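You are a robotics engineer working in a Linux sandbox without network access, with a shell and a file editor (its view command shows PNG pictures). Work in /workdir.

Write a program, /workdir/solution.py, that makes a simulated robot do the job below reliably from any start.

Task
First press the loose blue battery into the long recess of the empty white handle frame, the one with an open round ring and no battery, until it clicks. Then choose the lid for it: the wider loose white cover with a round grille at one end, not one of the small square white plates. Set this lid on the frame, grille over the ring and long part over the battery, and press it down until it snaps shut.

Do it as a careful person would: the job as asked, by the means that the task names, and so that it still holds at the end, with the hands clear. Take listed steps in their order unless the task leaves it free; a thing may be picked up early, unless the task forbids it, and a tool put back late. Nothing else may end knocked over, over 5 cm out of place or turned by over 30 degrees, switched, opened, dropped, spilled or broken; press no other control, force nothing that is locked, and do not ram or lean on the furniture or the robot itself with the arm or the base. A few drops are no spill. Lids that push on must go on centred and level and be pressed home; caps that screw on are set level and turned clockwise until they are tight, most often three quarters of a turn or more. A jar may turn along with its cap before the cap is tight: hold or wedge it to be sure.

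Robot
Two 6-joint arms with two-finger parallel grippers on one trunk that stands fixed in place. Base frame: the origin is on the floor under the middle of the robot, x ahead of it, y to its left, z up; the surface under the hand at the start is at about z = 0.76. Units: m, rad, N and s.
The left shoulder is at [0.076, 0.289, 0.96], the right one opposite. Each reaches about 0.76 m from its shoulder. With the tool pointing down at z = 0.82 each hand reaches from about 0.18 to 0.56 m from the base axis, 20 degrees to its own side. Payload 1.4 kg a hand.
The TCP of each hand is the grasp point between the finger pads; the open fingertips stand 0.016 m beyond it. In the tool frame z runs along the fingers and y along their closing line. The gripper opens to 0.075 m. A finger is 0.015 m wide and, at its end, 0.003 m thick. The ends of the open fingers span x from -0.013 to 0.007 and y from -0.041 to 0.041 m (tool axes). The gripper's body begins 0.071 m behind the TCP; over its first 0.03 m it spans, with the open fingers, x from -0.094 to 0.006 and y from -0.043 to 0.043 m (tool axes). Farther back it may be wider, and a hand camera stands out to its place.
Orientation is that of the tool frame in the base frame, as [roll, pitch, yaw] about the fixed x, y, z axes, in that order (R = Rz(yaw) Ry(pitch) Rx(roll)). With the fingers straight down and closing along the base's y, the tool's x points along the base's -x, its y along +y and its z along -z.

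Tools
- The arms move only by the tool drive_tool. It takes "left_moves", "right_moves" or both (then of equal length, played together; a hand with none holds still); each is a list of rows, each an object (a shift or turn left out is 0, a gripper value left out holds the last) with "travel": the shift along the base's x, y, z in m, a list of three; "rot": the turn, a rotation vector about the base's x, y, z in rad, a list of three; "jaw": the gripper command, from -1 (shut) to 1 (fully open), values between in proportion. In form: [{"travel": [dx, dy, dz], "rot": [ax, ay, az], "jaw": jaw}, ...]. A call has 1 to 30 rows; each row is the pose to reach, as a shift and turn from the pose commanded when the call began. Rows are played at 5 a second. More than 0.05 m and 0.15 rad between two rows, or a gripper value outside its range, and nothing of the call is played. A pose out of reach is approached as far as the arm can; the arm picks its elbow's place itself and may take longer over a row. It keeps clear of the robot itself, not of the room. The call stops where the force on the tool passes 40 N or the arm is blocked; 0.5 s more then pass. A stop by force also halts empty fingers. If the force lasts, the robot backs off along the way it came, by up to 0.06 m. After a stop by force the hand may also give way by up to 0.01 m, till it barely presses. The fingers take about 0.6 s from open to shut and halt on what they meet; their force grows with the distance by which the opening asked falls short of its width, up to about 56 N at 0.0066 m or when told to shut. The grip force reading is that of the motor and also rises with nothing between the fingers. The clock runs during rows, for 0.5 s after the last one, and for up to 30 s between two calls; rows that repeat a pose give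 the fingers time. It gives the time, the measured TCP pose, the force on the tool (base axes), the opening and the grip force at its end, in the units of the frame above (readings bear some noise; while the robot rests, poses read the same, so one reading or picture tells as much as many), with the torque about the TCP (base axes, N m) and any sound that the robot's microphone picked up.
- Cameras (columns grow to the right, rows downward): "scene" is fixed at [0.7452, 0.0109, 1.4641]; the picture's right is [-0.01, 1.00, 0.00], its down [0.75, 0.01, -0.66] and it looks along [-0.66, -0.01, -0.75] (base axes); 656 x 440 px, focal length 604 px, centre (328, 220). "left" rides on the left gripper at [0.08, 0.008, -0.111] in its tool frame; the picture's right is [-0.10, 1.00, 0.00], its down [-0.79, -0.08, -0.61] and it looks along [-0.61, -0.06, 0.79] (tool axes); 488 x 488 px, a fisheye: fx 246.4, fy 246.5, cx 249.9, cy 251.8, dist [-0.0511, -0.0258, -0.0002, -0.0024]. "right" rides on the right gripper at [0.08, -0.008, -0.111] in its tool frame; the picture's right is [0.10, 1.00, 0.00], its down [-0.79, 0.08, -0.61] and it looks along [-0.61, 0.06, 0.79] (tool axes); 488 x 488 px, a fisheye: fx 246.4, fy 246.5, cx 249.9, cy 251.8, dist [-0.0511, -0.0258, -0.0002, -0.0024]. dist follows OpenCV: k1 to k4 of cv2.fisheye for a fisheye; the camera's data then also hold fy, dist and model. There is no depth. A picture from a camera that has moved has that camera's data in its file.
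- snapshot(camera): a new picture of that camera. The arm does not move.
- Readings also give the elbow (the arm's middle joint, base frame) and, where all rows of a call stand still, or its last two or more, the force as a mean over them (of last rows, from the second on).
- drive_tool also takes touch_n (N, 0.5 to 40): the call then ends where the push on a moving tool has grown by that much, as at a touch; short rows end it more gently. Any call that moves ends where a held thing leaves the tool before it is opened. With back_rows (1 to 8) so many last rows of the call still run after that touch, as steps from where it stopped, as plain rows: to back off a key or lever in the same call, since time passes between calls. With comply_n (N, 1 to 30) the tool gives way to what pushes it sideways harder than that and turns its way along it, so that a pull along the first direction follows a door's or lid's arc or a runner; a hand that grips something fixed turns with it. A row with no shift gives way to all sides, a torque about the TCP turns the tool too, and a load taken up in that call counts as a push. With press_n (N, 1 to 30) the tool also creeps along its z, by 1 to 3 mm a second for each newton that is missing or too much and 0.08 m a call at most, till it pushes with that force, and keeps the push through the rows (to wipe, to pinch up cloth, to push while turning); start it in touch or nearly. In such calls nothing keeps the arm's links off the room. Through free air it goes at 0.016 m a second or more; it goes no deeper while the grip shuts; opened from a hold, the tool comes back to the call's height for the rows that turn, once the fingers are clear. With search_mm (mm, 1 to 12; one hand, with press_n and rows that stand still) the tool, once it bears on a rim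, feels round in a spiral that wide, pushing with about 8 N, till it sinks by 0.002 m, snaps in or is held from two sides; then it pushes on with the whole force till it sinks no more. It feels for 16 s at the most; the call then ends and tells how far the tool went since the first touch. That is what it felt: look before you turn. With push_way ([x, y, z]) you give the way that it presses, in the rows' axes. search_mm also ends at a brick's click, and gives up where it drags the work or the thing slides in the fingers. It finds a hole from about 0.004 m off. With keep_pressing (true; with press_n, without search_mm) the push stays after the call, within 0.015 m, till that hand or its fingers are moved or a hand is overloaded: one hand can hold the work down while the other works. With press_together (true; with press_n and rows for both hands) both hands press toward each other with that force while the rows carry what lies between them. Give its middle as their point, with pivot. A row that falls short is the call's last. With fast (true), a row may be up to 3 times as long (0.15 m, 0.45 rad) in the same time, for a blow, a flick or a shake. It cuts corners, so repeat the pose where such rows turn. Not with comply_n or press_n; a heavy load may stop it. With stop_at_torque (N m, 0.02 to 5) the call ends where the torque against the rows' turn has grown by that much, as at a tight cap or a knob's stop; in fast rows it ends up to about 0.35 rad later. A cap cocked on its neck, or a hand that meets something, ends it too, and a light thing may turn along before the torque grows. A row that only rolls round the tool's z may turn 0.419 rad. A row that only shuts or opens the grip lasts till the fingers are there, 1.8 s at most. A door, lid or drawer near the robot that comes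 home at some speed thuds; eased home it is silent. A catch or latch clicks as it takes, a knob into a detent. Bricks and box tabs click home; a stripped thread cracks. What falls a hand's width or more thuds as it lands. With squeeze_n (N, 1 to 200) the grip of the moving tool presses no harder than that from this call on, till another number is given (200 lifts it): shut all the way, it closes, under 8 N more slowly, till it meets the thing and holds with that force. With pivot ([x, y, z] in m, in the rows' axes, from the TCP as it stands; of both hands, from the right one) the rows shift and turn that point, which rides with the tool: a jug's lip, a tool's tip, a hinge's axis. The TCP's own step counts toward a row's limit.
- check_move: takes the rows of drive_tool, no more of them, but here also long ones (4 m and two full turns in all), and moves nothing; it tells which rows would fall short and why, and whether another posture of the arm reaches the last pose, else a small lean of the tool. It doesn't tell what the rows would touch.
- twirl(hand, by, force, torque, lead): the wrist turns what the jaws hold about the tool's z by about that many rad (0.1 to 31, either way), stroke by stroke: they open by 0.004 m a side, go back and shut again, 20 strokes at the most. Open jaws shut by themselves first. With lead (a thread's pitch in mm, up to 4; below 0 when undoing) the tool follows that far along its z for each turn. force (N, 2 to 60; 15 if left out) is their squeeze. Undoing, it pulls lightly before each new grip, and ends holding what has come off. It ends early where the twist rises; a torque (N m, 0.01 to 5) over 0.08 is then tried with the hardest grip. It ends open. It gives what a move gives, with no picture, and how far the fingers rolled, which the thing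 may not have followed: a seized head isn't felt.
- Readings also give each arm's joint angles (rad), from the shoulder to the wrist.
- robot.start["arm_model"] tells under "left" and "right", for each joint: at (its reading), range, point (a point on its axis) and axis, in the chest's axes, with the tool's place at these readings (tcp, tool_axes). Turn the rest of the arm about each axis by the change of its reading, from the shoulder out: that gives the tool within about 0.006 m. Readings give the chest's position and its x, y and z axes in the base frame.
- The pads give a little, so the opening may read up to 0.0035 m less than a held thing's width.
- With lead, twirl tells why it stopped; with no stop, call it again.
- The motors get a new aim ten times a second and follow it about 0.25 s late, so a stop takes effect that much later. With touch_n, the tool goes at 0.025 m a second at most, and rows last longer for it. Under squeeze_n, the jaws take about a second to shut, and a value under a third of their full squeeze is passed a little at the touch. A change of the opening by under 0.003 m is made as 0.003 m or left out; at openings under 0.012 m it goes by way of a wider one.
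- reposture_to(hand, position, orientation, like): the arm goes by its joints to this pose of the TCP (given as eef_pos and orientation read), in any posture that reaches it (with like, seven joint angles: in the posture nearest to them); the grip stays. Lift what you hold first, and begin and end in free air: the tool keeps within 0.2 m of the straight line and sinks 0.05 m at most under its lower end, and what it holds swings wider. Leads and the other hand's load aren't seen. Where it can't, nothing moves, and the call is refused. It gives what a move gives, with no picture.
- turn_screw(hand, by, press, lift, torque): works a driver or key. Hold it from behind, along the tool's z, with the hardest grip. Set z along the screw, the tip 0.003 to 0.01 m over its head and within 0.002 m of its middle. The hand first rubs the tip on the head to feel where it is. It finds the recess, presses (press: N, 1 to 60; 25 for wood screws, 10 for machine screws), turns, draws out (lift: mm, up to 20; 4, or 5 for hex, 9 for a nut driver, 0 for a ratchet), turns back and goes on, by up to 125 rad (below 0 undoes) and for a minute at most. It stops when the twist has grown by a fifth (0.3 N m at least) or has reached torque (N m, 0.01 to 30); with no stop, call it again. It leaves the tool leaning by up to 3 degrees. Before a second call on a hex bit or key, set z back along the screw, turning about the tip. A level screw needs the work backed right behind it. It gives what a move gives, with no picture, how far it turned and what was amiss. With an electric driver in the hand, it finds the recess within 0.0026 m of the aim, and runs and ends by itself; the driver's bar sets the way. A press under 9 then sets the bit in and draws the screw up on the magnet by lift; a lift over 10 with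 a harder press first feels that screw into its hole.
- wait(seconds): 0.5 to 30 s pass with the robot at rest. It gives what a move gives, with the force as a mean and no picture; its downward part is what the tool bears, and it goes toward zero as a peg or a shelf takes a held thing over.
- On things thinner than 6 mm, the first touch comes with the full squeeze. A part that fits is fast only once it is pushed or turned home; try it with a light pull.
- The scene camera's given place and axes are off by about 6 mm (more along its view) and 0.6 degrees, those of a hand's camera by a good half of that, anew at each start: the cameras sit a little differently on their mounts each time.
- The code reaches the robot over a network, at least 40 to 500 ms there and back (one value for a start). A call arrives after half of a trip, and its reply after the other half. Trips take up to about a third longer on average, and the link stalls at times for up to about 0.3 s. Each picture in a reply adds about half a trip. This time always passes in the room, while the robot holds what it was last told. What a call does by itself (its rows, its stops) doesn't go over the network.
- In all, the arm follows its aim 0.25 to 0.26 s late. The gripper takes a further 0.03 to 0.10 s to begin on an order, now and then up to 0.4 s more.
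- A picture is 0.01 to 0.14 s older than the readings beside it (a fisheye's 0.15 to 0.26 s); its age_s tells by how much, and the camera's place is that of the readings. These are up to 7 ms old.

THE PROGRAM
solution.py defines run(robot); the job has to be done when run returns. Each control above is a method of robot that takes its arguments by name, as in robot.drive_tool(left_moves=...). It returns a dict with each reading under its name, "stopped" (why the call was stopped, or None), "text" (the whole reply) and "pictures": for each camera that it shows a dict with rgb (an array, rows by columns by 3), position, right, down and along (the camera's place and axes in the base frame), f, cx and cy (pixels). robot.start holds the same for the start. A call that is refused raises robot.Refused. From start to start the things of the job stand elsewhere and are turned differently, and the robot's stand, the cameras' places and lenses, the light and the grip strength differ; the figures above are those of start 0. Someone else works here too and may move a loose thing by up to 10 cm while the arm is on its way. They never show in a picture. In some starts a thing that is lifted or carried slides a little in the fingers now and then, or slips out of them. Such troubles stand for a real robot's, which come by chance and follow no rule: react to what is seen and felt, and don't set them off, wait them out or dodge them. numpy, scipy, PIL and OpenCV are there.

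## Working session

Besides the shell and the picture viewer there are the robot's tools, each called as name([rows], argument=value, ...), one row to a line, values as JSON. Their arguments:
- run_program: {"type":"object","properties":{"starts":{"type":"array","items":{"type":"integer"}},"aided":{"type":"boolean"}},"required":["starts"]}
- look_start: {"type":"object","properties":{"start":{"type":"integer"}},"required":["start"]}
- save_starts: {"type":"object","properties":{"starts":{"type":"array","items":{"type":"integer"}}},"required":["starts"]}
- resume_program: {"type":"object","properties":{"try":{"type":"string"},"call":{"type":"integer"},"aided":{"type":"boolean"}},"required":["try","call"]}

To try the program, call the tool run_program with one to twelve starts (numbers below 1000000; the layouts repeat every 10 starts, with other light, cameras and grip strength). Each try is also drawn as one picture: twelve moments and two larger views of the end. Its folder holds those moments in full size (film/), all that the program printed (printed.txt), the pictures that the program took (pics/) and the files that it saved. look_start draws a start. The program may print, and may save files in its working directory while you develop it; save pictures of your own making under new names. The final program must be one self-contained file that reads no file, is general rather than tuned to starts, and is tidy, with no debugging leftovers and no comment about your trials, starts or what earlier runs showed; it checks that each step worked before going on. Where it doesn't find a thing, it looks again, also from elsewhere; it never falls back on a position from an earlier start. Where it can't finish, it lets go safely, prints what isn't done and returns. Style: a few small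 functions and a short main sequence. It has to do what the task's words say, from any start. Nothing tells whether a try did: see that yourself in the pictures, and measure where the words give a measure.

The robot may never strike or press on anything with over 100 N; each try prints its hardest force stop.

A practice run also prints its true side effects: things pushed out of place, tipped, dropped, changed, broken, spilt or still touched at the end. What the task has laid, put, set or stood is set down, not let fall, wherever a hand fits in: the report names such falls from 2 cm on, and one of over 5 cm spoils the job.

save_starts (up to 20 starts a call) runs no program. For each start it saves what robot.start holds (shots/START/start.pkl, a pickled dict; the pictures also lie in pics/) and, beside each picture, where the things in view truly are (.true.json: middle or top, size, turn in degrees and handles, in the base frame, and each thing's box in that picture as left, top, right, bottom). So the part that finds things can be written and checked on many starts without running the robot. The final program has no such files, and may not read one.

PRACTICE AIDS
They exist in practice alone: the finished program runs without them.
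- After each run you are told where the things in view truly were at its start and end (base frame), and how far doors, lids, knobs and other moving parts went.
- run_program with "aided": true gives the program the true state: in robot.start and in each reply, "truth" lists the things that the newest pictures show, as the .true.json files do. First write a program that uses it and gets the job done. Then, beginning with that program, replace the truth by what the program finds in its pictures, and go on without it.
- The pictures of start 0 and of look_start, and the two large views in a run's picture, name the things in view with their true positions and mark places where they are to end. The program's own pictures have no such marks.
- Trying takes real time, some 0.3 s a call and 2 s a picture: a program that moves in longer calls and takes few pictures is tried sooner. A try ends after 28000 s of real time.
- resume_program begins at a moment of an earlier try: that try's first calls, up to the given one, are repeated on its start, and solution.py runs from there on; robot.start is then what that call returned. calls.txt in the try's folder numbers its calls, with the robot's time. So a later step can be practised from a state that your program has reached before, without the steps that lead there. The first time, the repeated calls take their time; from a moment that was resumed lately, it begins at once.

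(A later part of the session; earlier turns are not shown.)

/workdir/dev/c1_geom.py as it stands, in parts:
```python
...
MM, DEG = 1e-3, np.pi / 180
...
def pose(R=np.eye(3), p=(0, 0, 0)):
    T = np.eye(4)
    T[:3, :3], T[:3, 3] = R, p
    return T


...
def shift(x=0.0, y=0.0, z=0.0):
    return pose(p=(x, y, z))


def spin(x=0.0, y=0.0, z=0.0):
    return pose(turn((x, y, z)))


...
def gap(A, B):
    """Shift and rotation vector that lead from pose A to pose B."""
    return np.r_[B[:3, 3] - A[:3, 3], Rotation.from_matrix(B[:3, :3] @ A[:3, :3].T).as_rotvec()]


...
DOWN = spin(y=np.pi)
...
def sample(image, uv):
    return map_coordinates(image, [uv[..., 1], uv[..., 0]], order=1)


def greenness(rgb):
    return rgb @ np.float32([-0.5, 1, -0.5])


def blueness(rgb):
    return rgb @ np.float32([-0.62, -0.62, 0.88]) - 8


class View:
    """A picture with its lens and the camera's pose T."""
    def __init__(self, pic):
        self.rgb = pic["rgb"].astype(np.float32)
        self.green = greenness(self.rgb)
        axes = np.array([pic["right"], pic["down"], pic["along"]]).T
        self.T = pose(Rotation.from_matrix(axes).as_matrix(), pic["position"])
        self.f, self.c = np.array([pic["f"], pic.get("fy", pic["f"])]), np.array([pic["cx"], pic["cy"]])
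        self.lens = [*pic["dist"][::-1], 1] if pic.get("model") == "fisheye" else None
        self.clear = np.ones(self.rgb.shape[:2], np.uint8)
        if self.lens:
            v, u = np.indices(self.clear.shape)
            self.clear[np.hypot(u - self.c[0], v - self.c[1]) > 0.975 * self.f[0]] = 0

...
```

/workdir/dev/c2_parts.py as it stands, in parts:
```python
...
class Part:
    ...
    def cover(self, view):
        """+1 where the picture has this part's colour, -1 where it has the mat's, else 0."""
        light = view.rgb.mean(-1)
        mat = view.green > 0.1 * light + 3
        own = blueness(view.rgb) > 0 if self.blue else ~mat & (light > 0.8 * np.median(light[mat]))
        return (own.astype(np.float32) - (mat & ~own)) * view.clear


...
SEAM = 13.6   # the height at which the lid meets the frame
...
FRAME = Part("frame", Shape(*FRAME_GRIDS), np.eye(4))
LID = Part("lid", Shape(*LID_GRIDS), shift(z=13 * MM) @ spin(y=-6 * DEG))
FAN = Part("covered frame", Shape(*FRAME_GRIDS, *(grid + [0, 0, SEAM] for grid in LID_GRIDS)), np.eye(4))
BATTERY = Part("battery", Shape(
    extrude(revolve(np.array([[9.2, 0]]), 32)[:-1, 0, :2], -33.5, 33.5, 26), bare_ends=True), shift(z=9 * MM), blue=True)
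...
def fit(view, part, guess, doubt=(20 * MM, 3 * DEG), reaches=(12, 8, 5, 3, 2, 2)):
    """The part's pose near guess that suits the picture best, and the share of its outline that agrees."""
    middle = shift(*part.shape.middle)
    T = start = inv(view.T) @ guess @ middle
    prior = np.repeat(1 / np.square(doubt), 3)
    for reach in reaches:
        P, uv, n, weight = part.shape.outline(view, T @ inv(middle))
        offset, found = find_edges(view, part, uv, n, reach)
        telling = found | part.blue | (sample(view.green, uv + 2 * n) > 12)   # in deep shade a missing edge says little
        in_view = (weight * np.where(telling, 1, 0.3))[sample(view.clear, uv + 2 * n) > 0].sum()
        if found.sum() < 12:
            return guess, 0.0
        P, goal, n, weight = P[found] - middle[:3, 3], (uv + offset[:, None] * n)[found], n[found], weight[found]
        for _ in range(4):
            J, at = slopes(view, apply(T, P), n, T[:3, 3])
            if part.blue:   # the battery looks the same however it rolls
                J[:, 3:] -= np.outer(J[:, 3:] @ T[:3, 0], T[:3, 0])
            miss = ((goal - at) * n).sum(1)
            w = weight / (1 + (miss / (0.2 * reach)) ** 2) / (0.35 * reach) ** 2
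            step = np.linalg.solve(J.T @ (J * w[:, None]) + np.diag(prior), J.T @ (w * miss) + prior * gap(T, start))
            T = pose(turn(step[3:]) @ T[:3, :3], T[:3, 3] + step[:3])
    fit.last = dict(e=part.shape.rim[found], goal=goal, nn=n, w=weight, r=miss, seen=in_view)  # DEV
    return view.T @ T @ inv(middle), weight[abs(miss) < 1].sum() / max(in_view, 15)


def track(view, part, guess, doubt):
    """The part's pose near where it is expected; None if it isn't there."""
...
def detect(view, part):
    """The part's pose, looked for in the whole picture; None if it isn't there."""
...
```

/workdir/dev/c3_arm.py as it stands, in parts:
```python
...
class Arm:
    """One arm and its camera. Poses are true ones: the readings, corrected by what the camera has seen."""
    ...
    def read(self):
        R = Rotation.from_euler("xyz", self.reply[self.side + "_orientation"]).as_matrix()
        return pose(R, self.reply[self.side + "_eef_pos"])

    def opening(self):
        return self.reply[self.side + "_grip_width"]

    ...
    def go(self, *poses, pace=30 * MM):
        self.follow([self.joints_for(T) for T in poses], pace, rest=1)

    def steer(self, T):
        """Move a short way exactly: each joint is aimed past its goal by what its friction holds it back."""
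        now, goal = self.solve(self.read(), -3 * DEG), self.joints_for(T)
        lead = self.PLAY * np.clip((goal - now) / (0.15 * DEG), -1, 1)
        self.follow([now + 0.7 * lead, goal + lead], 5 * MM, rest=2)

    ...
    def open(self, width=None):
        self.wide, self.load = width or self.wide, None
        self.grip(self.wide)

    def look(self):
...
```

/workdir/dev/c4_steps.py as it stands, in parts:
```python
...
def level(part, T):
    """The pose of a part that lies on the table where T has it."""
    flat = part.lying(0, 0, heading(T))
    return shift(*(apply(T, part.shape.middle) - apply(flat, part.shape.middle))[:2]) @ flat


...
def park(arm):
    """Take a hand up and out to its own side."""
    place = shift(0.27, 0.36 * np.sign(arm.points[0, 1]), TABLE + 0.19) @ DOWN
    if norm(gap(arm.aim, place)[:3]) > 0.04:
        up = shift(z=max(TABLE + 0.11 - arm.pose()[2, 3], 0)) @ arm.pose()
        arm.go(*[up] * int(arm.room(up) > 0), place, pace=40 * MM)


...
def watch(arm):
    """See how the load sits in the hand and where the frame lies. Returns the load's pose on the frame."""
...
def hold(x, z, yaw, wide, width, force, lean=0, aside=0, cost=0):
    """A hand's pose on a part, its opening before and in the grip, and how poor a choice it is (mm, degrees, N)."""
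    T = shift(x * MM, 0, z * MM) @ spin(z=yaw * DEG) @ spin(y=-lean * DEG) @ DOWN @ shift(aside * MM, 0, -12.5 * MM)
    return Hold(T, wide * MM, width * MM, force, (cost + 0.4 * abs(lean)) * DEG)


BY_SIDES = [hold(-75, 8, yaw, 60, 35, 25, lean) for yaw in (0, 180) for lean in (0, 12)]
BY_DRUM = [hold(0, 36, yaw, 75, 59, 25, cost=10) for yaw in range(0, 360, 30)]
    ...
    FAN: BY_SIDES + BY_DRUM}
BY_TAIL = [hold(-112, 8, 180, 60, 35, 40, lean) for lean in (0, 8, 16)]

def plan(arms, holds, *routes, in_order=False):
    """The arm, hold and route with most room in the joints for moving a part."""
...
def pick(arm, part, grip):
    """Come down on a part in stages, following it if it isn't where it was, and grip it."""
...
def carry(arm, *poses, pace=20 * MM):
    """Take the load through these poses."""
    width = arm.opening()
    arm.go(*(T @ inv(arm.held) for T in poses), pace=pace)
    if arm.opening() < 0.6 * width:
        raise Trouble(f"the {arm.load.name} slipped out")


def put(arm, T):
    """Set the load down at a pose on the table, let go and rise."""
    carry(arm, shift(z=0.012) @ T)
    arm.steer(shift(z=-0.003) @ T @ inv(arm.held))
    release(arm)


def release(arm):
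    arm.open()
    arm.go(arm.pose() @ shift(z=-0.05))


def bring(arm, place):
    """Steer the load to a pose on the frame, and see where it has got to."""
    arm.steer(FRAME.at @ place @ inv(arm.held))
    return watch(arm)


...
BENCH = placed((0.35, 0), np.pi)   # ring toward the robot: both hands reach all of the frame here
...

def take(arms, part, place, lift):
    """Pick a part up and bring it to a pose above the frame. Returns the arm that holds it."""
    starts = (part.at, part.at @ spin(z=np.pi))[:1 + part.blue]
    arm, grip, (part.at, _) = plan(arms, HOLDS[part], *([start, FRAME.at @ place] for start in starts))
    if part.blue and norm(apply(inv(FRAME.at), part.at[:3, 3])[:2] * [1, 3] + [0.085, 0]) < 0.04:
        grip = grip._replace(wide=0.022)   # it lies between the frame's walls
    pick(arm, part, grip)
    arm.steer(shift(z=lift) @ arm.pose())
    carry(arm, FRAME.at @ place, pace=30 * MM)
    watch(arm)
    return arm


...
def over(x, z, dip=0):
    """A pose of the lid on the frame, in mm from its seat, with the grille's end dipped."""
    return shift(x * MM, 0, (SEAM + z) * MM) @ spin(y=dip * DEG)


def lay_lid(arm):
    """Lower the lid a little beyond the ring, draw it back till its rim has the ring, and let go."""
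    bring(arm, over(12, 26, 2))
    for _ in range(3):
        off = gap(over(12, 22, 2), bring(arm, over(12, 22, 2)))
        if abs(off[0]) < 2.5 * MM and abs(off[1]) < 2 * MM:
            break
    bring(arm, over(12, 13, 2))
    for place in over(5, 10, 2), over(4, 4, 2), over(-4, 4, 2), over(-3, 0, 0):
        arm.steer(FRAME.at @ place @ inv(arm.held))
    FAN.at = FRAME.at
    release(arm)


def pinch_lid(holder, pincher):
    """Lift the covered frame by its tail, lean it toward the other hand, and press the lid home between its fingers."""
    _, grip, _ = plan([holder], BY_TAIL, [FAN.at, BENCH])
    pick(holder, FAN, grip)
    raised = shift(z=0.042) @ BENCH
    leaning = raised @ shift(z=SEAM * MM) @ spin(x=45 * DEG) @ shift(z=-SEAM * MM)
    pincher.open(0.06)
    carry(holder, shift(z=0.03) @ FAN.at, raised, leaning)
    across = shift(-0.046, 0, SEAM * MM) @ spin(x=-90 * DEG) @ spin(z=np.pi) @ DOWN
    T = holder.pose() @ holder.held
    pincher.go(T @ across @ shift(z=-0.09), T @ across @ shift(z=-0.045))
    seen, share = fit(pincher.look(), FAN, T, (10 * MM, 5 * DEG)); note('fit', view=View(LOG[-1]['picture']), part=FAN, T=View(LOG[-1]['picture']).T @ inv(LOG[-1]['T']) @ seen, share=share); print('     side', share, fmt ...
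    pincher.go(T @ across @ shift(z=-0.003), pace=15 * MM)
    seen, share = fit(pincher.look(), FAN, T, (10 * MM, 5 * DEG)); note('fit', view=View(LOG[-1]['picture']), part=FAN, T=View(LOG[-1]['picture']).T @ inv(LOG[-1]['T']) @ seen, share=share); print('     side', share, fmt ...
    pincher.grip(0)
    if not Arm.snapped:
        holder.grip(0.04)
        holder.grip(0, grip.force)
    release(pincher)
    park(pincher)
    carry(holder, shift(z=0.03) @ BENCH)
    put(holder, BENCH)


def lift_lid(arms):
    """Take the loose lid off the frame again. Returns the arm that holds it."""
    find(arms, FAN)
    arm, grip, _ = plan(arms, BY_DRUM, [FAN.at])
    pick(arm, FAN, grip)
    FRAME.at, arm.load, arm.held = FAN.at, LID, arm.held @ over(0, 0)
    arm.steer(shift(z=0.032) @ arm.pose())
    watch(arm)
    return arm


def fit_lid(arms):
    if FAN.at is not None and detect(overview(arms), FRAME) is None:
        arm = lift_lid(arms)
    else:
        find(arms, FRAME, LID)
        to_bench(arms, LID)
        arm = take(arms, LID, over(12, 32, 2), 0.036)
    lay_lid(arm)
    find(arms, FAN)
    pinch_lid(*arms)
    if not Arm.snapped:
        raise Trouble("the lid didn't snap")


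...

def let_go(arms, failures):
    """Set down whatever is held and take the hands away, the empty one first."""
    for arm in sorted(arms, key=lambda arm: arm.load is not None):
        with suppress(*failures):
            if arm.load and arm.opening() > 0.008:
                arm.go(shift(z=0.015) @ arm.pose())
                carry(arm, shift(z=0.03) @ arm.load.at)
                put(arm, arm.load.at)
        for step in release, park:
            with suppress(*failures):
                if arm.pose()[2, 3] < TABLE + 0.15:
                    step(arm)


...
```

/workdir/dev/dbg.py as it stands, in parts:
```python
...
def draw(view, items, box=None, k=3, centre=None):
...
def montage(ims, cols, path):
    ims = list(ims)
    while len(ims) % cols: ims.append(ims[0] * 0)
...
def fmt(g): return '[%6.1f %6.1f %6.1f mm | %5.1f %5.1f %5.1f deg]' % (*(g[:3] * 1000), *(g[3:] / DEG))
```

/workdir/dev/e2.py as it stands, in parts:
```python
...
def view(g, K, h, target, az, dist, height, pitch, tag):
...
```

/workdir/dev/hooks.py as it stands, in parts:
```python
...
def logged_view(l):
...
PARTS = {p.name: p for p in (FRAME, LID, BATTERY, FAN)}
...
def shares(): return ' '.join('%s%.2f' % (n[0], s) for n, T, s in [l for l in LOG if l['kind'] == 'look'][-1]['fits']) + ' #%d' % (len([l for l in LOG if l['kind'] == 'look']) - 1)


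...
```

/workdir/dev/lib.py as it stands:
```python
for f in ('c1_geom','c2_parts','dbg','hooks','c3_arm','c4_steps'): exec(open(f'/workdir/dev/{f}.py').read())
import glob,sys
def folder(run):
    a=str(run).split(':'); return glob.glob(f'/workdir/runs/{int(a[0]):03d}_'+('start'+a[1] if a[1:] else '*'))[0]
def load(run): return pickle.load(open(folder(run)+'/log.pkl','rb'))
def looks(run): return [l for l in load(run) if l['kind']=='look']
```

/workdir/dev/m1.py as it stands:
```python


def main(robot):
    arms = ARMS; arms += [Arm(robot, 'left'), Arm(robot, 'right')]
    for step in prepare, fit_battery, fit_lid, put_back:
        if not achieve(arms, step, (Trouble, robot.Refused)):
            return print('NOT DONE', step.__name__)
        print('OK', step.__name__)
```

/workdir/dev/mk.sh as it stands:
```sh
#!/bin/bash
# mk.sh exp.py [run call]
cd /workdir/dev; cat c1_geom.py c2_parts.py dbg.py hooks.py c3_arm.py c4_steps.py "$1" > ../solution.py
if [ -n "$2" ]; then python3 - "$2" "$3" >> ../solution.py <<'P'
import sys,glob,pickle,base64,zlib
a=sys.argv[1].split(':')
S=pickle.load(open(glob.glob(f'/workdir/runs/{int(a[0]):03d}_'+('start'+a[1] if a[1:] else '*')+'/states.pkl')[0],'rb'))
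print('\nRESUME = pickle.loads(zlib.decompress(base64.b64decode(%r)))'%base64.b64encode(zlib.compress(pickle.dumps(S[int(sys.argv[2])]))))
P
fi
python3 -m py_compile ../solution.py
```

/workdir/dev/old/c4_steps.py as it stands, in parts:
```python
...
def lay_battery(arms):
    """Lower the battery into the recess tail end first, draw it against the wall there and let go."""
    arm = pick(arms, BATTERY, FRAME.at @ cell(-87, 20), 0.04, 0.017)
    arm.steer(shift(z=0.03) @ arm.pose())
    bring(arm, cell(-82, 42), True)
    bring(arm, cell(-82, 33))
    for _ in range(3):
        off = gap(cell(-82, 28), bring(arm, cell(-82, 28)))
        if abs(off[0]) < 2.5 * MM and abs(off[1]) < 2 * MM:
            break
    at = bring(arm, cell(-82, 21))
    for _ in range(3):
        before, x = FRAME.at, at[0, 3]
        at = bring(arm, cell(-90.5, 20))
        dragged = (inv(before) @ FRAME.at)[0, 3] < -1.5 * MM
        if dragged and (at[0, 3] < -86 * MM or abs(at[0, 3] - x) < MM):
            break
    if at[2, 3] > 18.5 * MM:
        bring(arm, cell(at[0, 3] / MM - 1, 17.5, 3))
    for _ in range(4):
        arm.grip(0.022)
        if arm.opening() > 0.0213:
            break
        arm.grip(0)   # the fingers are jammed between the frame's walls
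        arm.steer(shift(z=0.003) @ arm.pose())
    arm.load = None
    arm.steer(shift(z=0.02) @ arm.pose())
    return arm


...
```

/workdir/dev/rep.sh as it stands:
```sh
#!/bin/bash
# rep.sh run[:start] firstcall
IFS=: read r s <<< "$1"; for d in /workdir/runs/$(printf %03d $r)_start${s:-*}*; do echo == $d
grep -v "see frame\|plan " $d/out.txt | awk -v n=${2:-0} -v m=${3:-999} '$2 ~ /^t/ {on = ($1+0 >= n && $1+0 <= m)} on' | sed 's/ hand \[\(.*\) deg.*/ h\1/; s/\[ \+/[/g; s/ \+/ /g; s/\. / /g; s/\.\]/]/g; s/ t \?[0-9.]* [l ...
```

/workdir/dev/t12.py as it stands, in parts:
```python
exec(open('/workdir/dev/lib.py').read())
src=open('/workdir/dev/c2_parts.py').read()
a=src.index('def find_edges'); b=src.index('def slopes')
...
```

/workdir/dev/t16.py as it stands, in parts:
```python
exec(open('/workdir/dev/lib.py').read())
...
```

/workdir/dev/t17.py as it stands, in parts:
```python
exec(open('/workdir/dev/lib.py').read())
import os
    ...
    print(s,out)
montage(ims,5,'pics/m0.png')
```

```bash
cd /workdir; sed -n 1,88p runs/052_start10/out.txt | grep -v "see \|rel " | cut -c1-110 | head -40; NOB=1 bash dev/rep.sh 52:10 88 165; NOB=1 bash dev/rep.sh 52:13 50 77
```

```text
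  1 t  2.9 l p[270. 362. 949.] off[-0.  2. -1.] F[4. 1. 1.] w74.9   F[388. -55.] -13 
  3 t  6.2 r p[ 270. -361.  950.] off[-0. -1. -0.] F[2. 0. 2.] w74.9   F[388. -55.] -13 
OK prepare
   find frame [(0.93, 0.62), (0.49, 0.31), (0.24, 0.55)] [ 0.387 -0.049]
   find battery [(0.96, 0.95), (0.97, 0.95), (0.53, 0.68)] [0.328 0.175]
   find lid [(0.98, 0.85), (0.69, 0.13), (0.3, 0.49)] [ 0.336 -0.193]
   plan left cost 32 [ -75.0    0.0   20.5 mm |   0.0   0.0   0.0 deg]
  7 t 11.8 l p[270. 361. 949.] off[-0.  1. -1.] F[ 2. -0.  1.] w60.1   F[388. -55.] -13 
  8 t 15.6 l p[312. -34. 849.] off[-2. -1.  4.] F[-6.  9. -0.] w60.1   F[388. -55.] -13 
 10 t 19.7 l p[310. -54. 807.] off[ 1. -0.  5.] F[-0.  3.  1.] w60.1   F[388. -55.] -13 
 12 t 22.8 l p[311. -56. 779.] off[ 2. -1.  4.] F[-3.  4.  2.] w60.1   F[388. -55.] -13 
 14 t 26.4 l p[310. -57. 779.] off[ 2. -1.  4.] F[-1.  3.  2.] w33.3   F[388. -54.] -13 
 15 t 31.5 l p[351.  27. 790.] off[-2.  2. -5.] F[ 4. -3. -1.] w33.3   F[346. -28.] -94 
 16 t 32.7 l p[352.  26. 789.] off[-1.  1. -2.] F[ 2. -1. -1.] w33.3   F[347. -29.] -94 
 17 t 34.9 l p[353.  25. 778.] off[ 2. -3.  8.] F[ 0. -0.  2.] w33.3   F[348. -30.] -94 
 18 t 36.7 l p[362.  23. 780.] off[11. -4. 10.] F[1. 0. 4.] w60.1   F[348. -30.] -94 
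 19 t 38.3 l p[360.  25. 826.] off[ 0.  3. -5.] F[ 0.  0. -2.] w60.4   F[348. -30.] -94 
 20 t 42.7 l p[268. 361. 948.] off[-2.  1. -2.] F[ 1. -0. -2.] w60.4   F[348. -30.] -94 
   find frame [(0.93, 0.67), (0.47, 0.3), (0.24, 0.55)] [ 0.344 -0.027]
   plan right cost -20 [ -72.4   -0.0   20.2 mm |  18.8  -0.0 179.0 deg]
 23 t 47.0 r p[ 269. -360.  950.] off[-1. -0. -0.] F[ 2. -0.  0.] w60.1   F[348. -30.] -94 
 24 t 51.0 r p[349.  45. 850.] off[-0. -1.  5.] F[-4. -3.  1.] w60.1   F[348. -30.] -94 
 26 t 54.7 r p[355.  41. 805.] off[0. 0. 3.] F[-4. -3.  1.] w60.1   F[348. -30.] -94 
 28 t 57.8 r p[356.  41. 780.] off[1. 2. 6.] F[1. 2. 1.] w60.1   F[348. -30.] -94 
 30 t 61.5 r p[356.  40. 778.] off[1. 2. 4.] F[1. 1. 2.] w33.3   F[348. -31.] -94 
 31 t 66.1 r p[367.   1. 788.] off[-3.  1. -6.] F[ 4.  4. -1.] w33.3   F[294.   3.] 180 
 32 t 67.3 r p[368.   1. 787.] off[-3.  1. -3.] F[ 2.  3. -1.] w33.3   F[294.   3.] 180 
 33 t 69.5 r p[369.  -1. 777.] off[-1.  3.  8.] F[-1.  0.  3.] w33.3   F[296.   2.] 179 
 34 t 71.3 r p[370.   7. 778.] off[-0. 11.  9.] F[-1.  0.  3.] w60.1   F[297.   2.] 179 
 35 t 72.7 r p[358.   4. 820.] off[-2. -2. -7.] F[ 2.  0. -2.] w60.4   F[297.   2.] 179 
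 36 t 76.1 r p[ 269. -361.  949.] off[-1. -1. -1.] F[-2.  1. -4.] w60.4   F[297.   2.] 179 
   find frame [(0.94, 0.66), (0.46, 0.32), (0.27, 0.55)] [0.296 0.005]
   plan left cost -22 [   0.0   -0.0   12.5 mm |   0.0   0.0 180.0 deg]
 39 t 79.5 l p[270. 361. 949.] off[-0.  1. -1.] F[ 2. -0. -1.] w40.3   F[297.   2.] 179 
 40 t 82.2 l p[325. 176. 848.] off[-3.  1.  2.] F[-4.  2.  0.] w40.3   F[297.   2.] 179 
 42 t 86.3 l p[339. 160. 808.] off[-2.  2.  1.] F[-3.  2.  0.] w40.3   F[297.   2.] 179 
 44 t 89.6 l p[340. 160. 782.] off[ 4. -1.  5.] F[0. 1. 3.] w40.3   F[297.   2.] 179 
 46 t 91.9 l p[339. 162. 781.] off[2. 2. 5.] F[1. 0. 4.] w16.8   F[297.   2.] 179 
 47 t 94.9 l p[337. 164. 809.] off[-5.  3. -6.] F[-1. -0. -3.] w16.8   F[297.   2.] 179 
 48 t 97.5 l p[379.   9. 815.] off[1. 2. 1.] F[-5.  5. -0.] w16.8   F[297.   2.] 179 b[-82.1 -24.5  42. ] y2 t
== /workdir/runs/052_start10

 89 off[1 3 3] F[-3 -2 1] w54.8 F[298 2] 179
 90 off[-3 -2 -5] F[0 -0 -2] w54.5 F[298 2] 179
 91 off[-0 -1 1] F[-2 -4 -1] w58.7 F[298 2] 179 r[-35.5 -0.7 57 ] y-2 t2 z30 rel [14.5 -3.5 44.6 | 1.3 1.2 -1.5] h -0.4 1.3 33.4 | -0.6 -1.0 -89.6
 93 off[-2 0 -5] F[2 5 -1] w58.7 F[298 2] 179 r[-35.5 1.3 50 ] y0 t2 z23 rel [14.3 0.2 38.6 | 1.2 1.3 0.4] h -0.3 1.0 33.3 | -0.3 -0.7 -89.6
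 95 off[-1 -1 -4] F[2 5 -1] w58.7 F[298 2] 179 r[-37.5 2.2 46 ] y0 t3 z18 rel [12.1 0.8 35.3 | 0.4 1.5 0.1] h -0.3 1.0 33.5 | -0.1 -0.6 -89.5
 97 off[1 2 5] F[0 -1 1] w58.7 F[298 2] 179 r[-37.5 2.2 38 ] y0 t3 z9 rel [12.1 2.9 30.5 | -0.8 1.0 0.2] h -0.2 0.8 33.4 | 0.1 -0.2 -89.4
 99 off[-2 -1 2] F[-3 -4 1] w58.7 F[298 2] 179 r[-42.5 0.2 30 ] y-1 t3 z1
100 off[-2 2 8] F[-2 -3 4] w58.7 F[298 1] 180 r[-42.5 0 29 ] y-1 t3 z0
101 off[-6 -2 7] F[-4 -3 3] w58.7 F[299 0] -179 r[-47.5 0.9 28 ] y-3 t3 z0
102 off[-4 -1 12] F[-4 -4 6] w58.7 F[298 1] 180 r[-48.5 0 28 ] y-2 t2 z2
103 off[-4 -1 12] F[1 1 -0] w74.9 F[300 1] 180 r[-46.5 1 28 ] y-2 t2 z1
104 off[-1 -2 -6] F[2 3 -2] w74.9 F[300 1] 180 r[-46.5 1 28 ] y-2 t2 z1
105 off[-0 1 -3] F[-2 1 -2] w74.9 F[300 1] 180 r[-46.5 1 28 ] y-2 t2 z1
 find covered frame [(0.89, 0.87), (0.34, 0.54), (0.87, 0.87)] [0.302 0.003]
108 off[3 0 -1] F[-0 1 0] w59.7 F[300 1] 180 r[-46.5 1 28 ] y-2 t2 z1
109 off[0 1 3] F[-6 4 -0] w59.7 F[300 1] 180
 see covered frame c0.75 #29 fix [0.7 -0.0 2.8 | -0.1 -1.5 -0.0] moved [-6.3 -12.5] -0.9
111 off[1 -1 8] F[0 1 2] w59.7 F[300 1] 180 r[-46.5 1 28 ] y-2 t2 z1
 see covered frame c0.71 #30 fix [0.2 -0.2 -0.1 | -0.6 -0.6 -0.0] moved [0.4 -2.6] -0.2
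113 off[3 -0 7] F[4 -3 0] w59.7 F[300 1] 180 r[-46.5 1 28 ] y-2 t2 z1
 see covered frame c0.70 #31 fix [0.0 0.6 0.8 | 1.3 -0.0 -0.0] moved [0.8 -1 ] -1.9
115 off[2 -0 6] F[-2 1 1] w33.7 F[299 1] -179 r[-46.5 0.9 28 ] y0 t2 z1
116 off[1 1 -2] F[-1 1 -1] w59.7 F[299 1] -179 r[-46.5 0.9 28 ] y0 t2 z1
117 off[-1 1 -8] F[3 -1 -3] w33.7 F[298 4] -175 r[-47.6 -12.4 57 ] y0 t44 z16
118 off[-2 -1 1] F[-3 -1 2] w59.7 F[298 4] -175 r[-47.6 -12.4 57 ] y0 t44 z16
 side 0.7370026721737984 [4.5 -2.4 11.6 | 5.6 -0.8 -0.8]
120 off[-2 -2 2] F[-4 -2 2] w59.7 F[298 4] -175
 side 0.15927200659250643 [5.9 -2.0 5.7 | 4.7 -4.2 2.9]
122 off[1 4 8] F[-0 -0 2] w29.7 F[299 3] -176
123 off[-1 1 -6] F[2 -2 -2] w40.6 F[300 0] -177
124 off[-1 2 -8] F[0 -1 0] w33.3 F[300 0] -177
125 off[1 2 3] F[0 -1 1] w59.7 F[299 -8] -174 r[-49.5 -19.3 51 ] y-2 t45 z12
126 off[2 1 -5] F[6 2 -2] w59.7 F[298 -25] -176
127 off[-2 3 -0] F[-1 1 -1] w59.7 F[298 -25] -176
128 off[1 0 4] F[-6 5 0] w33.3 F[298 -25] -176
129 off[3 -1 6] F[2 -1 2] w33.3 F[298 -25] -176
130 off[4 -2 16] F[0 0 4] w33.0 F[297 -24] -175
131 off[4 -2 12] F[-0 1 4] w60.1 F[297 -24] -179
132 off[-2 2 -7] F[0 -0 -0] w60.1 F[297 -24] -179
133 off[-2 2 -7] F[0 -0 -1] w60.1 F[297 -24] -179
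134 off[-2 1 -8] F[0 -0 -3] w60.1 F[297 -24] -179 r[-56.2 -40.9 21 ] y2 t9 z-16
135 off[2 -0 2] F[2 -0 2] w60.1 F[297 -24] -179 r[-56.2 -40.9 21 ] y2 t9 z-16
 find frame [(0.29, 0.5), (0.16, 0.57), (0.88, 0.73)] [0.292 -0.02 ]
 find lid [(0.84, 0.88), (0.44, 0.87), (0.15, 0.38)] [0.298 0.02 ]
139 off[2 -0 2] F[2 0 3] w74.9 F[297 -24] -179 r[-56.2 -40.9 21 ] y2 t9 z-16
140 off[0 -0 4] F[-1 3 0] w74.9 F[297 -24] -179 r[-56.2 -40.9 21 ] y2 t9 z-16
 see lid l0.76 #34 fix [-0.4 -0.2 -6.1 | -0.8 1.8 0.1] moved [-1.4 -24.8] -1.3
142 off[-0 3 4] F[-3 4 0] w74.9 F[297 -24] -179 r[-56.2 -40.9 21 ] y2 t9 z-16
 see lid l0.71 #35 fix [-0.3 -0.5 3.1 | -1.6 1.2 0.2] moved [-0.2 -1 ] -0.6
144 off[1 -2 5] F[-1 1 2] w74.9 F[297 -24] -179 r[-56.2 -40.9 21 ] y2 t9 z-16
 see lid l0.85 #36 fix [-0.0 -0.6 -0.2 | -1.8 0.2 0.2] moved [1 0.7] 0.2
146 off[1 -2 4] F[-1 0 2] w55.1 F[297 -24] -179 r[-54.2 -41 21 ] y1 t9 z-16
147 off[-2 2 -8] F[-0 -0 -2] w54.5 F[297 -24] -179 r[-54.2 -41 53 ] y1 t9 z17
148 off[-0 0 -5] F[4 -6 -1] w54.5 F[297 -24] -179 r[-37 -30.3 52 ] y2 t5 z25 rel [10.8 -6.2 30.7 | 4.1 -2.3 -3.1] h 1.5 0.7 36.5 | -2.4 7.8 93.6
150 off[-1 1 2] F[-2 4 -1] w54.5 F[297 -24] -179 r[-35 -26.3 65 ] y6 t4 z35
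152 off[-2 3 -7] F[-2 4 -3] w54.5 F[297 -24] -179 r[-33 -29.3 72 ] y6 t4 z42
153 off[-1 -1 3] F[-3 3 -0] w54.5 F[297 -24] -179 r[-56.2 -42.9 68 ] y2 t3 z39
154 off[-0 -2 5] F[-1 0 2] w54.5 F[297 -24] -179 r[-56.2 -41.9 52 ] y2 t3 z24
155 off[-1 -3 5] F[-1 1 1] w54.5 F[297 -24] -179 r[-55.3 -43.9 31 ] y2 t3 z3
156 off[-1 -3 5] F[-1 0 1] w74.6 F[297 -24] -179 r[-56.2 -42.9 20 ] y2 t8 z-16
157 off[-1 2 -4] F[5 -7 -0] w74.6 F[297 -24] -179 r[-56.2 -42.9 20 ] y2 t8 z-16
158 off[-1 2 -4] F[3 -3 -1] w74.6 F[297 -24] -179 r[-56.2 -42.9 20 ] y2 t8 z-16
159 off[-0 1 1] F[-2 4 -2] w74.6 F[297 -24] -179 r[-56.2 -42.9 20 ] y2 t8 z-16
160 off[-0 0 -2] F[-2 -1 -3] w74.6 F[297 -24] -179 r[-56.2 -42.9 20 ] y2 t8 z-16
 find frame [(0.38, 0.49), (0.92, 0.73), (0.21, 0.59)] [0.296 -0.02 ]
 find lid [(0.9, 0.87), (0.32, 0.7), (0.74, 0.8)] [0.3 0.022]
164 off[-0 0 -2] F[-1 -0 -2] w74.6 F[297 -24] -179 r[-56.2 -42.9 20 ] y2 t8 z-16
165 off[0 1 1] F[-3 4 -0] w74.6 F[297 -24] -179 r[-56.2 -42.9 20 ] y2 t8 z-16
 see lid l0.78 #39 fix [-0.1 -0.1 -8.1 | -0.5 0.4 0.1] moved [-1.3 -18.3] -1.8

== /workdir/runs/052_start13

 51 off[2 -1 3] F[-0 0 2] w74.9 F[321 5] 179
 see lid l0.97 #16 fix [0.0 0.3 0.9 | 1.1 -0.0 -0.1] moved [-1 -0.3] 0.0
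 53 off[1 2 5] F[-1 1 1] w74.9 F[321 5] 179
 see lid l0.96 #17 fix [0.1 0.1 -0.0 | 0.4 -0.4 -0.0] moved [-0.4 -0.6] -0.4
 55 off[1 1 3] F[-1 -0 0] w54.7 F[321 5] 179
 56 off[-3 -1 -5] F[1 0 -2] w54.7 F[321 5] 179
 57 off[-1 -1 3] F[-4 -4 -1] w58.7 F[321 5] 179 r[-55.7 12.9 58 ] y-2 t1 z32 rel [-113.9 -241.4 44.3 | 8.2 8.0 -92.4] h 0.2 -0.7 32.9 | 0.7 0.5 -90.0
 59 off[-3 -4 -8] F[0 0 -3] w59.0 F[321 5] 179 r[-52.8 17 64 ] y-1 t2 z39
 60 off[-0 1 -3] F[2 1 -2] w59.0 F[321 5] 179
 61 off[2 2 4] F[-1 -1 1] w59.0 F[321 5] 179
 62 off[3 2 13] F[-4 1 7] w59.0 F[321 5] 179
 63 off[1 1 5] F[-1 0 1] w74.9 F[321 5] 179
 64 off[-2 -1 -2] F[2 1 -1] w74.9 F[321 5] 179
 65 off[-2 -0 -2] F[-0 -0 -1] w74.9 F[321 5] 179
 66 off[-2 -1 -2] F[-5 -1 -2] w74.9 F[321 5] 179
 67 off[3 0 -1] F[1 -0 -2] w74.9 F[321 5] 179
 find frame [(0.94, 0.81), (0.46, 0.37), (0.15, 0.56)] [0.334 0.01 ]
 find lid [(0.97, 0.94), (0.61, 0.23), (0.32, 0.45)] [0.35 -0.194]
 70 off[3 0 -1] F[1 -1 0] w74.9 F[321 5] 179
 71 off[1 -2 -0] F[-4 -2 -1] w74.9 F[321 5] 179
 see lid l0.94 #19 fix [1.3 -0.5 -6.4 | -1.7 -5.1 0.1] moved [-5.9 -1.5] 0.7
 73 off[-0 1 -2] F[3 0 -0] w74.9 F[321 5] 179
 see lid l0.98 #20 fix [0.5 -0.8 1.0 | -2.5 -2.0 0.2] moved [-2 5.7] -0.4
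 75 off[1 1 4] F[0 -0 1] w74.9 F[321 5] 179
 see lid l0.95 #21 fix [0.0 -0.4 0.4 | -1.4 -0.2 0.1] moved [-1.4 2.2] -0.0
 77 off[1 1 3] F[3 -1 1] w54.7 F[321 5] 179
```

```bash
cd /workdir; python3 - <<'E'
exec(open('/workdir/dev/lib.py').read())
ims=[]
for run,idx in (('52:13',(18,29,30)),('52:10',(31,32,33))):
    Ls=looks(run)
    for i in idx:
        l=Ls[i]; v=logged_view(l); im=draw(v,[(PARTS[n],v.T@T) for n,T,s in l['fits'][-3:]],k=1.4)[:520,20:660].copy()
        cv2.putText(im,run+' '+str(i)+' '+' '.join('%s %.2f'%(n[0],s) for n,T,s in l['fits']),(5,20),0,0.6,(255,255,255)); ims.append(im)
montage(ims,3,'pics/m0.png')
E
```

```text
(no output)
```

View /workdir/pics/m0.png

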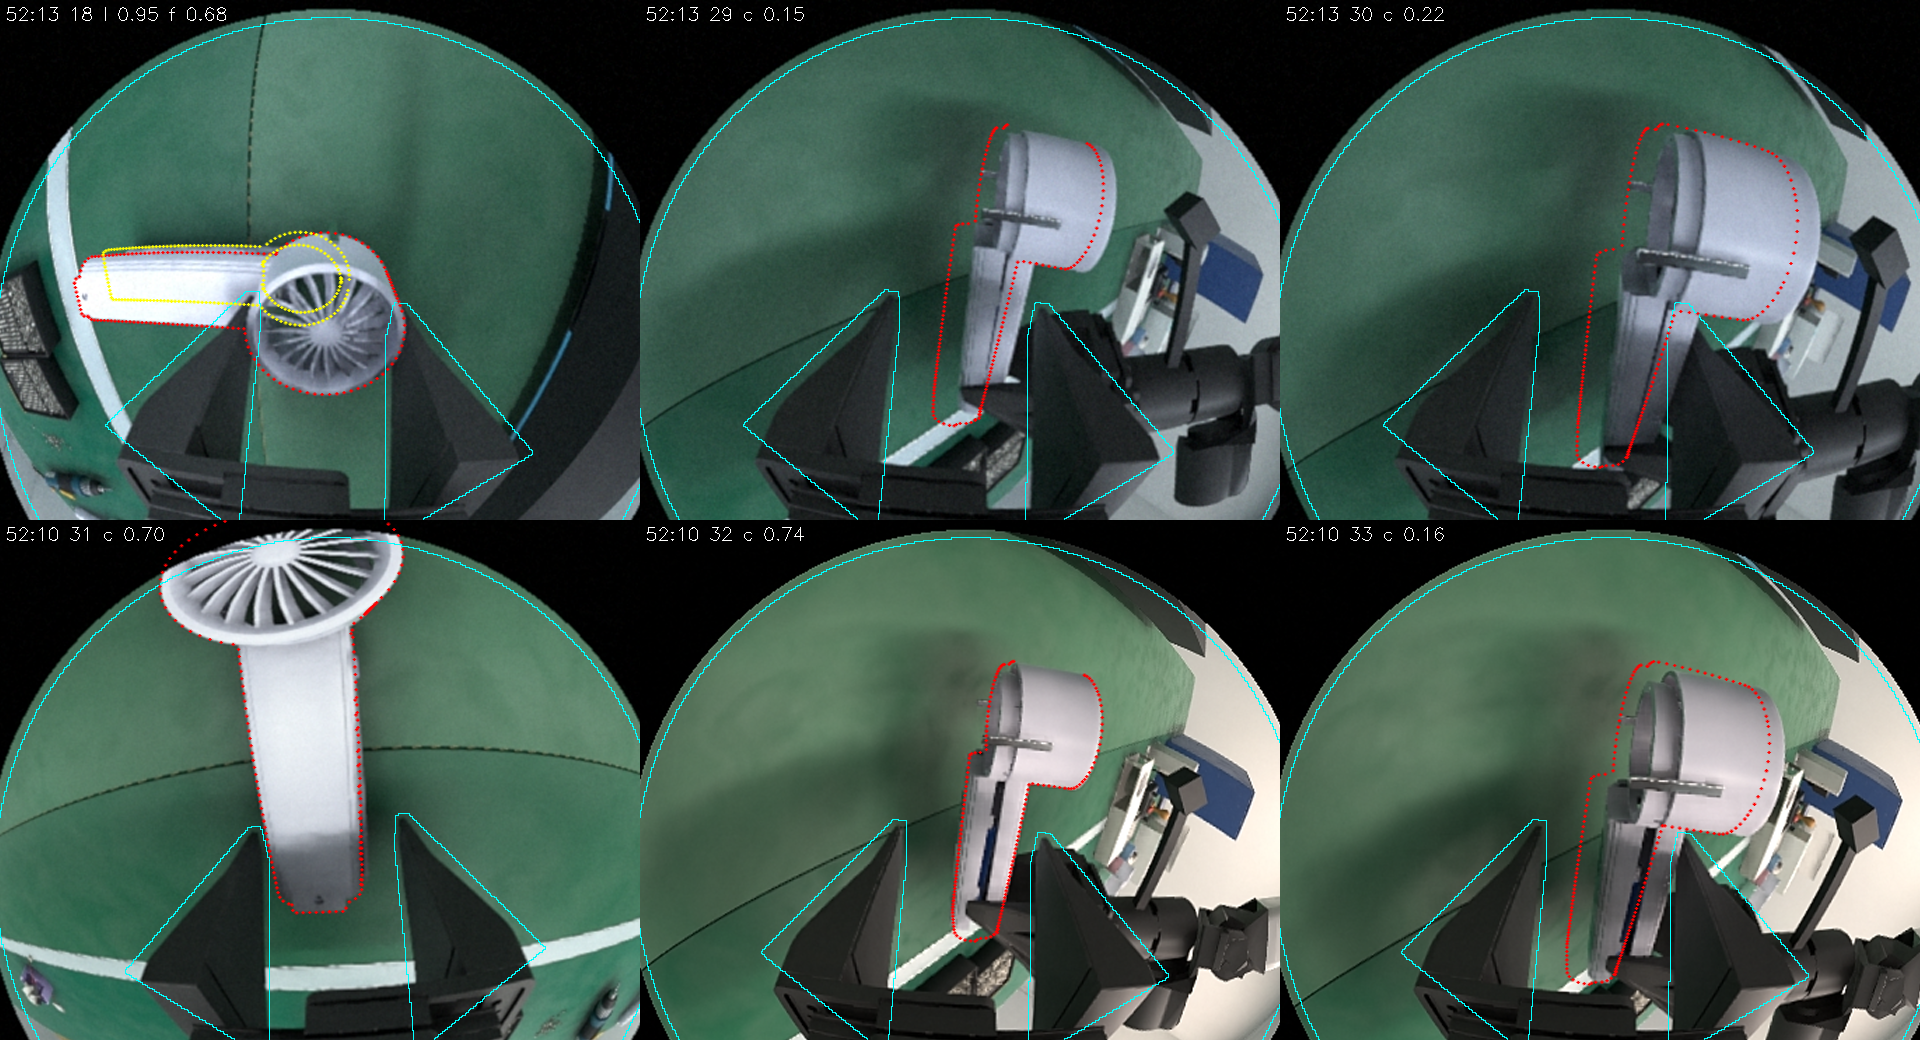

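```bash
cd /workdir; python3 - <<'E'
p='dev/c1_geom.py'; s=open(p).read()
s=s.replace('''        self.green = greenness(self.rgb)
''','''        self.light = self.rgb.mean(-1)
        self.mat = greenness(self.rgb) > 0.1 * self.light + 3
        self.light /= np.median(self.light[self.mat])   # 1 is the mat's usual brightness
''')
open(p,'w').write(s)
p='dev/c2_parts.py'; s=open(p).read()
s=s.replace('''        light = view.rgb.mean(-1)
        mat = view.green > 0.1 * light + 3
        own = blueness(view.rgb) > 0 if self.blue else ~mat & (light > 0.8 * np.median(light[mat]))
        return (own.astype(np.float32) - (mat & ~own)) * view.clear
''','''        own = blueness(view.rgb) > 0 if self.blue else ~view.mat & (view.light > 0.8)
        return (own.astype(np.float32) - (view.mat & ~own)) * view.clear
''')
s=s.replace("(sample(view.green, uv + 2 * n) > 12)","(sample(view.light, uv + 2 * n) > 0.6)")
open(p,'w').write(s)
p='dev/c4_steps.py'; s=open(p).read()
s=s.replace("BY_SIDES = [hold(-75, 8,","BY_SIDES = [hold(-75, 7.5,").replace("BY_TAIL = [hold(-112, 8, 180, 60, 35, 40, lean)","BY_TAIL = [hold(-112, 7, 180, 60, 35, 200, lean)")
s=s.replace('''    carry(arm, FRAME.at @ place, pace=30 * MM)
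    watch(arm)
    return arm
''','''    return show(arm, place)
''')
s=s.replace('''def take(arms''','''def show(arm, place):
    """Carry the load to beside a pose on the frame, where it doesn't hide the frame from the camera."""
    carry(arm, FRAME.at @ place @ inv(arm.held) @ shift(-0.02) @ arm.held, pace=30 * MM)
    watch(arm)
    return arm


def take(arms''')
s=s.replace('''    arm.steer(shift(z=0.032) @ arm.pose())
    watch(arm)
    return arm
''','''    arm.steer(shift(z=0.03) @ arm.pose())
    return show(arm, over(8, 32))
''').replace("over(12, 32, 2)","over(8, 32)")
a=s.index("def lay_lid(arm):"); b=s.index("def lift_lid")
s=s[:a]+'''def lay_lid(arm):
    """Lower the lid a little beyond the ring, rub it back in a zigzag till its rim drops round the ring, and let go."""
    bring(arm, over(6, 26))
    for _ in range(3):
        off = gap(over(6, 22), bring(arm, over(6, 22)))
        if abs(off[0]) < 2.5 * MM and abs(off[1]) < 2 * MM:
            break
    bring(arm, over(6, 13))
    arm.steer(FRAME.at @ over(6, 5) @ inv(arm.held))
    zigzag = [shift(y=6 * MM * (-1) ** i) @ over(6 - 1.4 * i, 2) for i in range(11)]
    carry(arm, *(FRAME.at @ place for place in zigzag[:5]), pace=5 * MM)  # DEV
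    carry(arm, *(FRAME.at @ place for place in (*zigzag[5:], over(-6, 1))), pace=5 * MM)
    FAN.at = FRAME.at
    release(arm)


def pinch_lid(holder, pincher):
    """Lift the covered frame by its tail, lean it toward the other hand, and press the lid home between its fingers."""
    _, grip, _ = plan([holder], BY_TAIL, [FAN.at, BENCH])
    pincher.open(0.075)
    pick(holder, FAN, grip)
    raised = shift(z=0.042) @ BENCH
    leaning = raised @ shift(z=SEAM * MM) @ spin(x=45 * DEG) @ shift(z=-SEAM * MM)
    carry(holder, shift(z=0.03) @ FAN.at, raised, leaning)
    across = shift(-0.046, 0, 0.024) @ spin(x=-90 * DEG) @ spin(z=np.pi) @ DOWN
    T = holder.pose() @ holder.held
    seen = track(holder.look(), FAN, T, (5 * MM, 6 * DEG)); print('     held', shares(), seen is not None and fmt(gap(np.eye(4), inv(T) @ seen)))  # DEV
    pincher.go(T @ across @ shift(z=-0.09), T @ across @ shift(z=-0.045))
    seen = track(pincher.look(), FAN, T @ shift(0.004, 0, 0.011), (10 * MM, 5 * DEG)); print('     side', shares(), seen is not None and fmt(gap(np.eye(4), inv(T) @ seen @ shift(-0.046))))  # DEV
    pincher.go(T @ across @ shift(z=-0.003), pace=15 * MM)
    pincher.grip(0)
    if not Arm.snapped:   # a lighter hold on the tail leaves the lid freer to sink
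        holder.grip(0, 10)
        holder.grip(0)
    release(pincher)
    park(pincher)
    carry(holder, shift(z=0.03) @ BENCH)
    put(holder, BENCH)


'''+s[b:]
a=s.index("        with suppress(*failures):\n            if arm.load"); b=s.index("        for step in release, park:")
s=s[:a]+'''        for back in True, False:
            with suppress(*failures):
                if arm.load and arm.opening() > 0.008:
                    set_aside(arm, back)
'''+s[b:]
s=s.replace('''def let_go(''','''def set_aside(arm, back):
    """Put the load down, back where it came from or right here."""
    part = arm.load
    place = (part.home if part in (BATTERY, LID) else part.at) if back else level(part, arm.pose() @ arm.held)
    if back:
        arm.go(shift(z=0.015) @ arm.pose())
        carry(arm, shift(z=0.03) @ place)
    put(arm, place)


def let_go(''')
open(p,'w').write(s)
E
python3 dev/t16.py 49:22 3,4;  python3 dev/t16.py 50:22 3,4
cat > dev/t18.py <<'E'
exec(open('/workdir/dev/lib.py').read())
import glob, json
for f in sys.argv[1:]:
  for p in sorted(glob.glob(folder(f)+'/pics/*_scene.png'))[1:]:
    j=json.load(open(p[:-3]+'json')); j['rgb']=cv2.imread(p)[...,::-1]; j.setdefault('f', j.get('focal_px')); v=View(j); out=p[-24:-10]
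    for part in FRAME, FAN, LID:
        detect.log.clear(); T=detect(v,part); out+=' | %s %s %s'%(part.name[0], sorted(detect.log)[::-1][:2], None if T is None else level(part,T)[:2,3].round(2))
    print(out)
E
head -c 600 runs/052_start22/pics/000_scene.json; python3 dev/t18.py 52:22 | cut -c1-200; bash dev/mk.sh m1.py
```

```text
3 frame 0.7187343546259645 0.8362613747569989
4 frame 0.4829309170938141 0.6714675866255284
3 frame 0.8351166309985376 0.8268616177224105
4 frame 0.7666050916038302 0.7492051378077745
{"position": [0.705, 0.0815, 1.4818], "right": [-0.1332, 0.9911, 0.0], "down": [0.7187, 0.0966, -0.6886], "along": [-0.6824, -0.0917, -0.7252], "f": 604.4, "cx": 328.0, "cy": 220.0, "age_s": 0.071}art22/pics/006 | f [(1.0, 0.71), (0.48, 0.3)] [ 0.21 -0.02] | c [(0.98, 0.81), (0.67, 0.12)] [ 0.34 -0.16] | l [(1.0, 0.83), (0.69, 0.13)] [ 0.34 -0.16]
art22/pics/033 | f [(0.99, 0.71), (0.71, 0.56)] [0.3  0.02] | c [(0.99, 0.81), (0.68, 0.19)] [ 0.34 -0.16] | l [(1.0, 0.83), (0.66, 0.16)] [ 0.34 -0.16]
art22/pics/053 | f [(0.95, 0.61), (0.22, 0.75)] [ 0.3  -0.01] | c [(0.98, 0.81), (0.66, -0.02)] [ 0.34 -0.16] | l [(1.0, 0.83), (0.63, 0.11)] [ 0.34 -0.16]
art22/pics/100 | f [(0.96, 0.58), (0.22, 0.75)] [ 0.31 -0.01] | c [(0.98, 0.81), (0.68, -0.07)] [ 0.34 -0.16] | l [(0.99, 0.83), (0.63, 0.07)] [ 0.34 -0.16]
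art22/pics/131 | f [(0.46, 0.93), (0.2, 0.69)] None | c [(0.98, 0.86), (0.97, 0.86)] [ 0.31 -0.01] | l [(0.98, 0.88), (0.23, 0.5)] [ 0.31 -0.01]
art22/pics/149 | f [(0.58, 0.91), (0.19, 0.68)] None | c [(0.96, 0.86), (0.95, 0.86)] [ 0.3 -0. ] | l [(0.98, 0.88), (0.97, 0.87)] [ 0.3 -0. ]
art22/pics/150 | f [(0.59, 0.9), (0.2, 0.67)] None | c [(0.96, 0.86), (0.95, 0.85)] [ 0.3 -0. ] | l [(0.98, 0.88), (0.96, 0.87)] [ 0.3 -0. ]
art22/pics/159 | f [(0.58, 0.9), (0.2, 0.68)] None | c [(0.96, 0.86), (0.95, 0.85)] [ 0.3 -0. ] | l [(0.98, 0.88), (0.97, 0.87)] [ 0.3 -0. ]
art22/pics/160 | f [(0.57, 0.9), (0.2, 0.68)] None | c [(0.96, 0.86), (0.95, 0.85)] [ 0.3 -0. ] | l [(0.98, 0.88), (0.96, 0.87)] [ 0.3 -0. ]
art22/pics/169 | f [(0.61, 0.91), (0.2, 0.67)] None | c [(0.96, 0.86), (0.96, 0.85)] [0.31 0.  ] | l [(0.98, 0.88), (0.97, 0.87)] [ 0.3 -0. ]
art22/pics/170 | f [(0.62, 0.92), (0.19, 0.67)] None | c [(0.96, 0.86), (0.96, 0.85)] [ 0.3 -0. ] | l [(0.98, 0.88), (0.97, 0.87)] [ 0.3 -0. ]
art22/pics/179 | f [(0.6, 0.91), (0.2, 0.68)] None | c [(0.96, 0.86), (0.95, 0.85)] [ 0.3 -0. ] | l [(0.98, 0.88), (0.97, 0.87)] [ 0.3 -0. ]
art22/pics/180 | f [(0.59, 0.9), (0.2, 0.68)] None | c [(0.96, 0.86), (0.94, 0.85)] [ 0.3 -0. ] | l [(0.98, 0.88), (0.97, 0.87)] [ 0.3 -0. ]
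art22/pics/189 | f [(0.59, 0.9), (0.2, 0.68)] None | c [(0.96, 0.86), (0.96, 0.85)] [0.31 0.  ] | l [(0.98, 0.88), (0.97, 0.87)] [ 0.3 -0. ]
```

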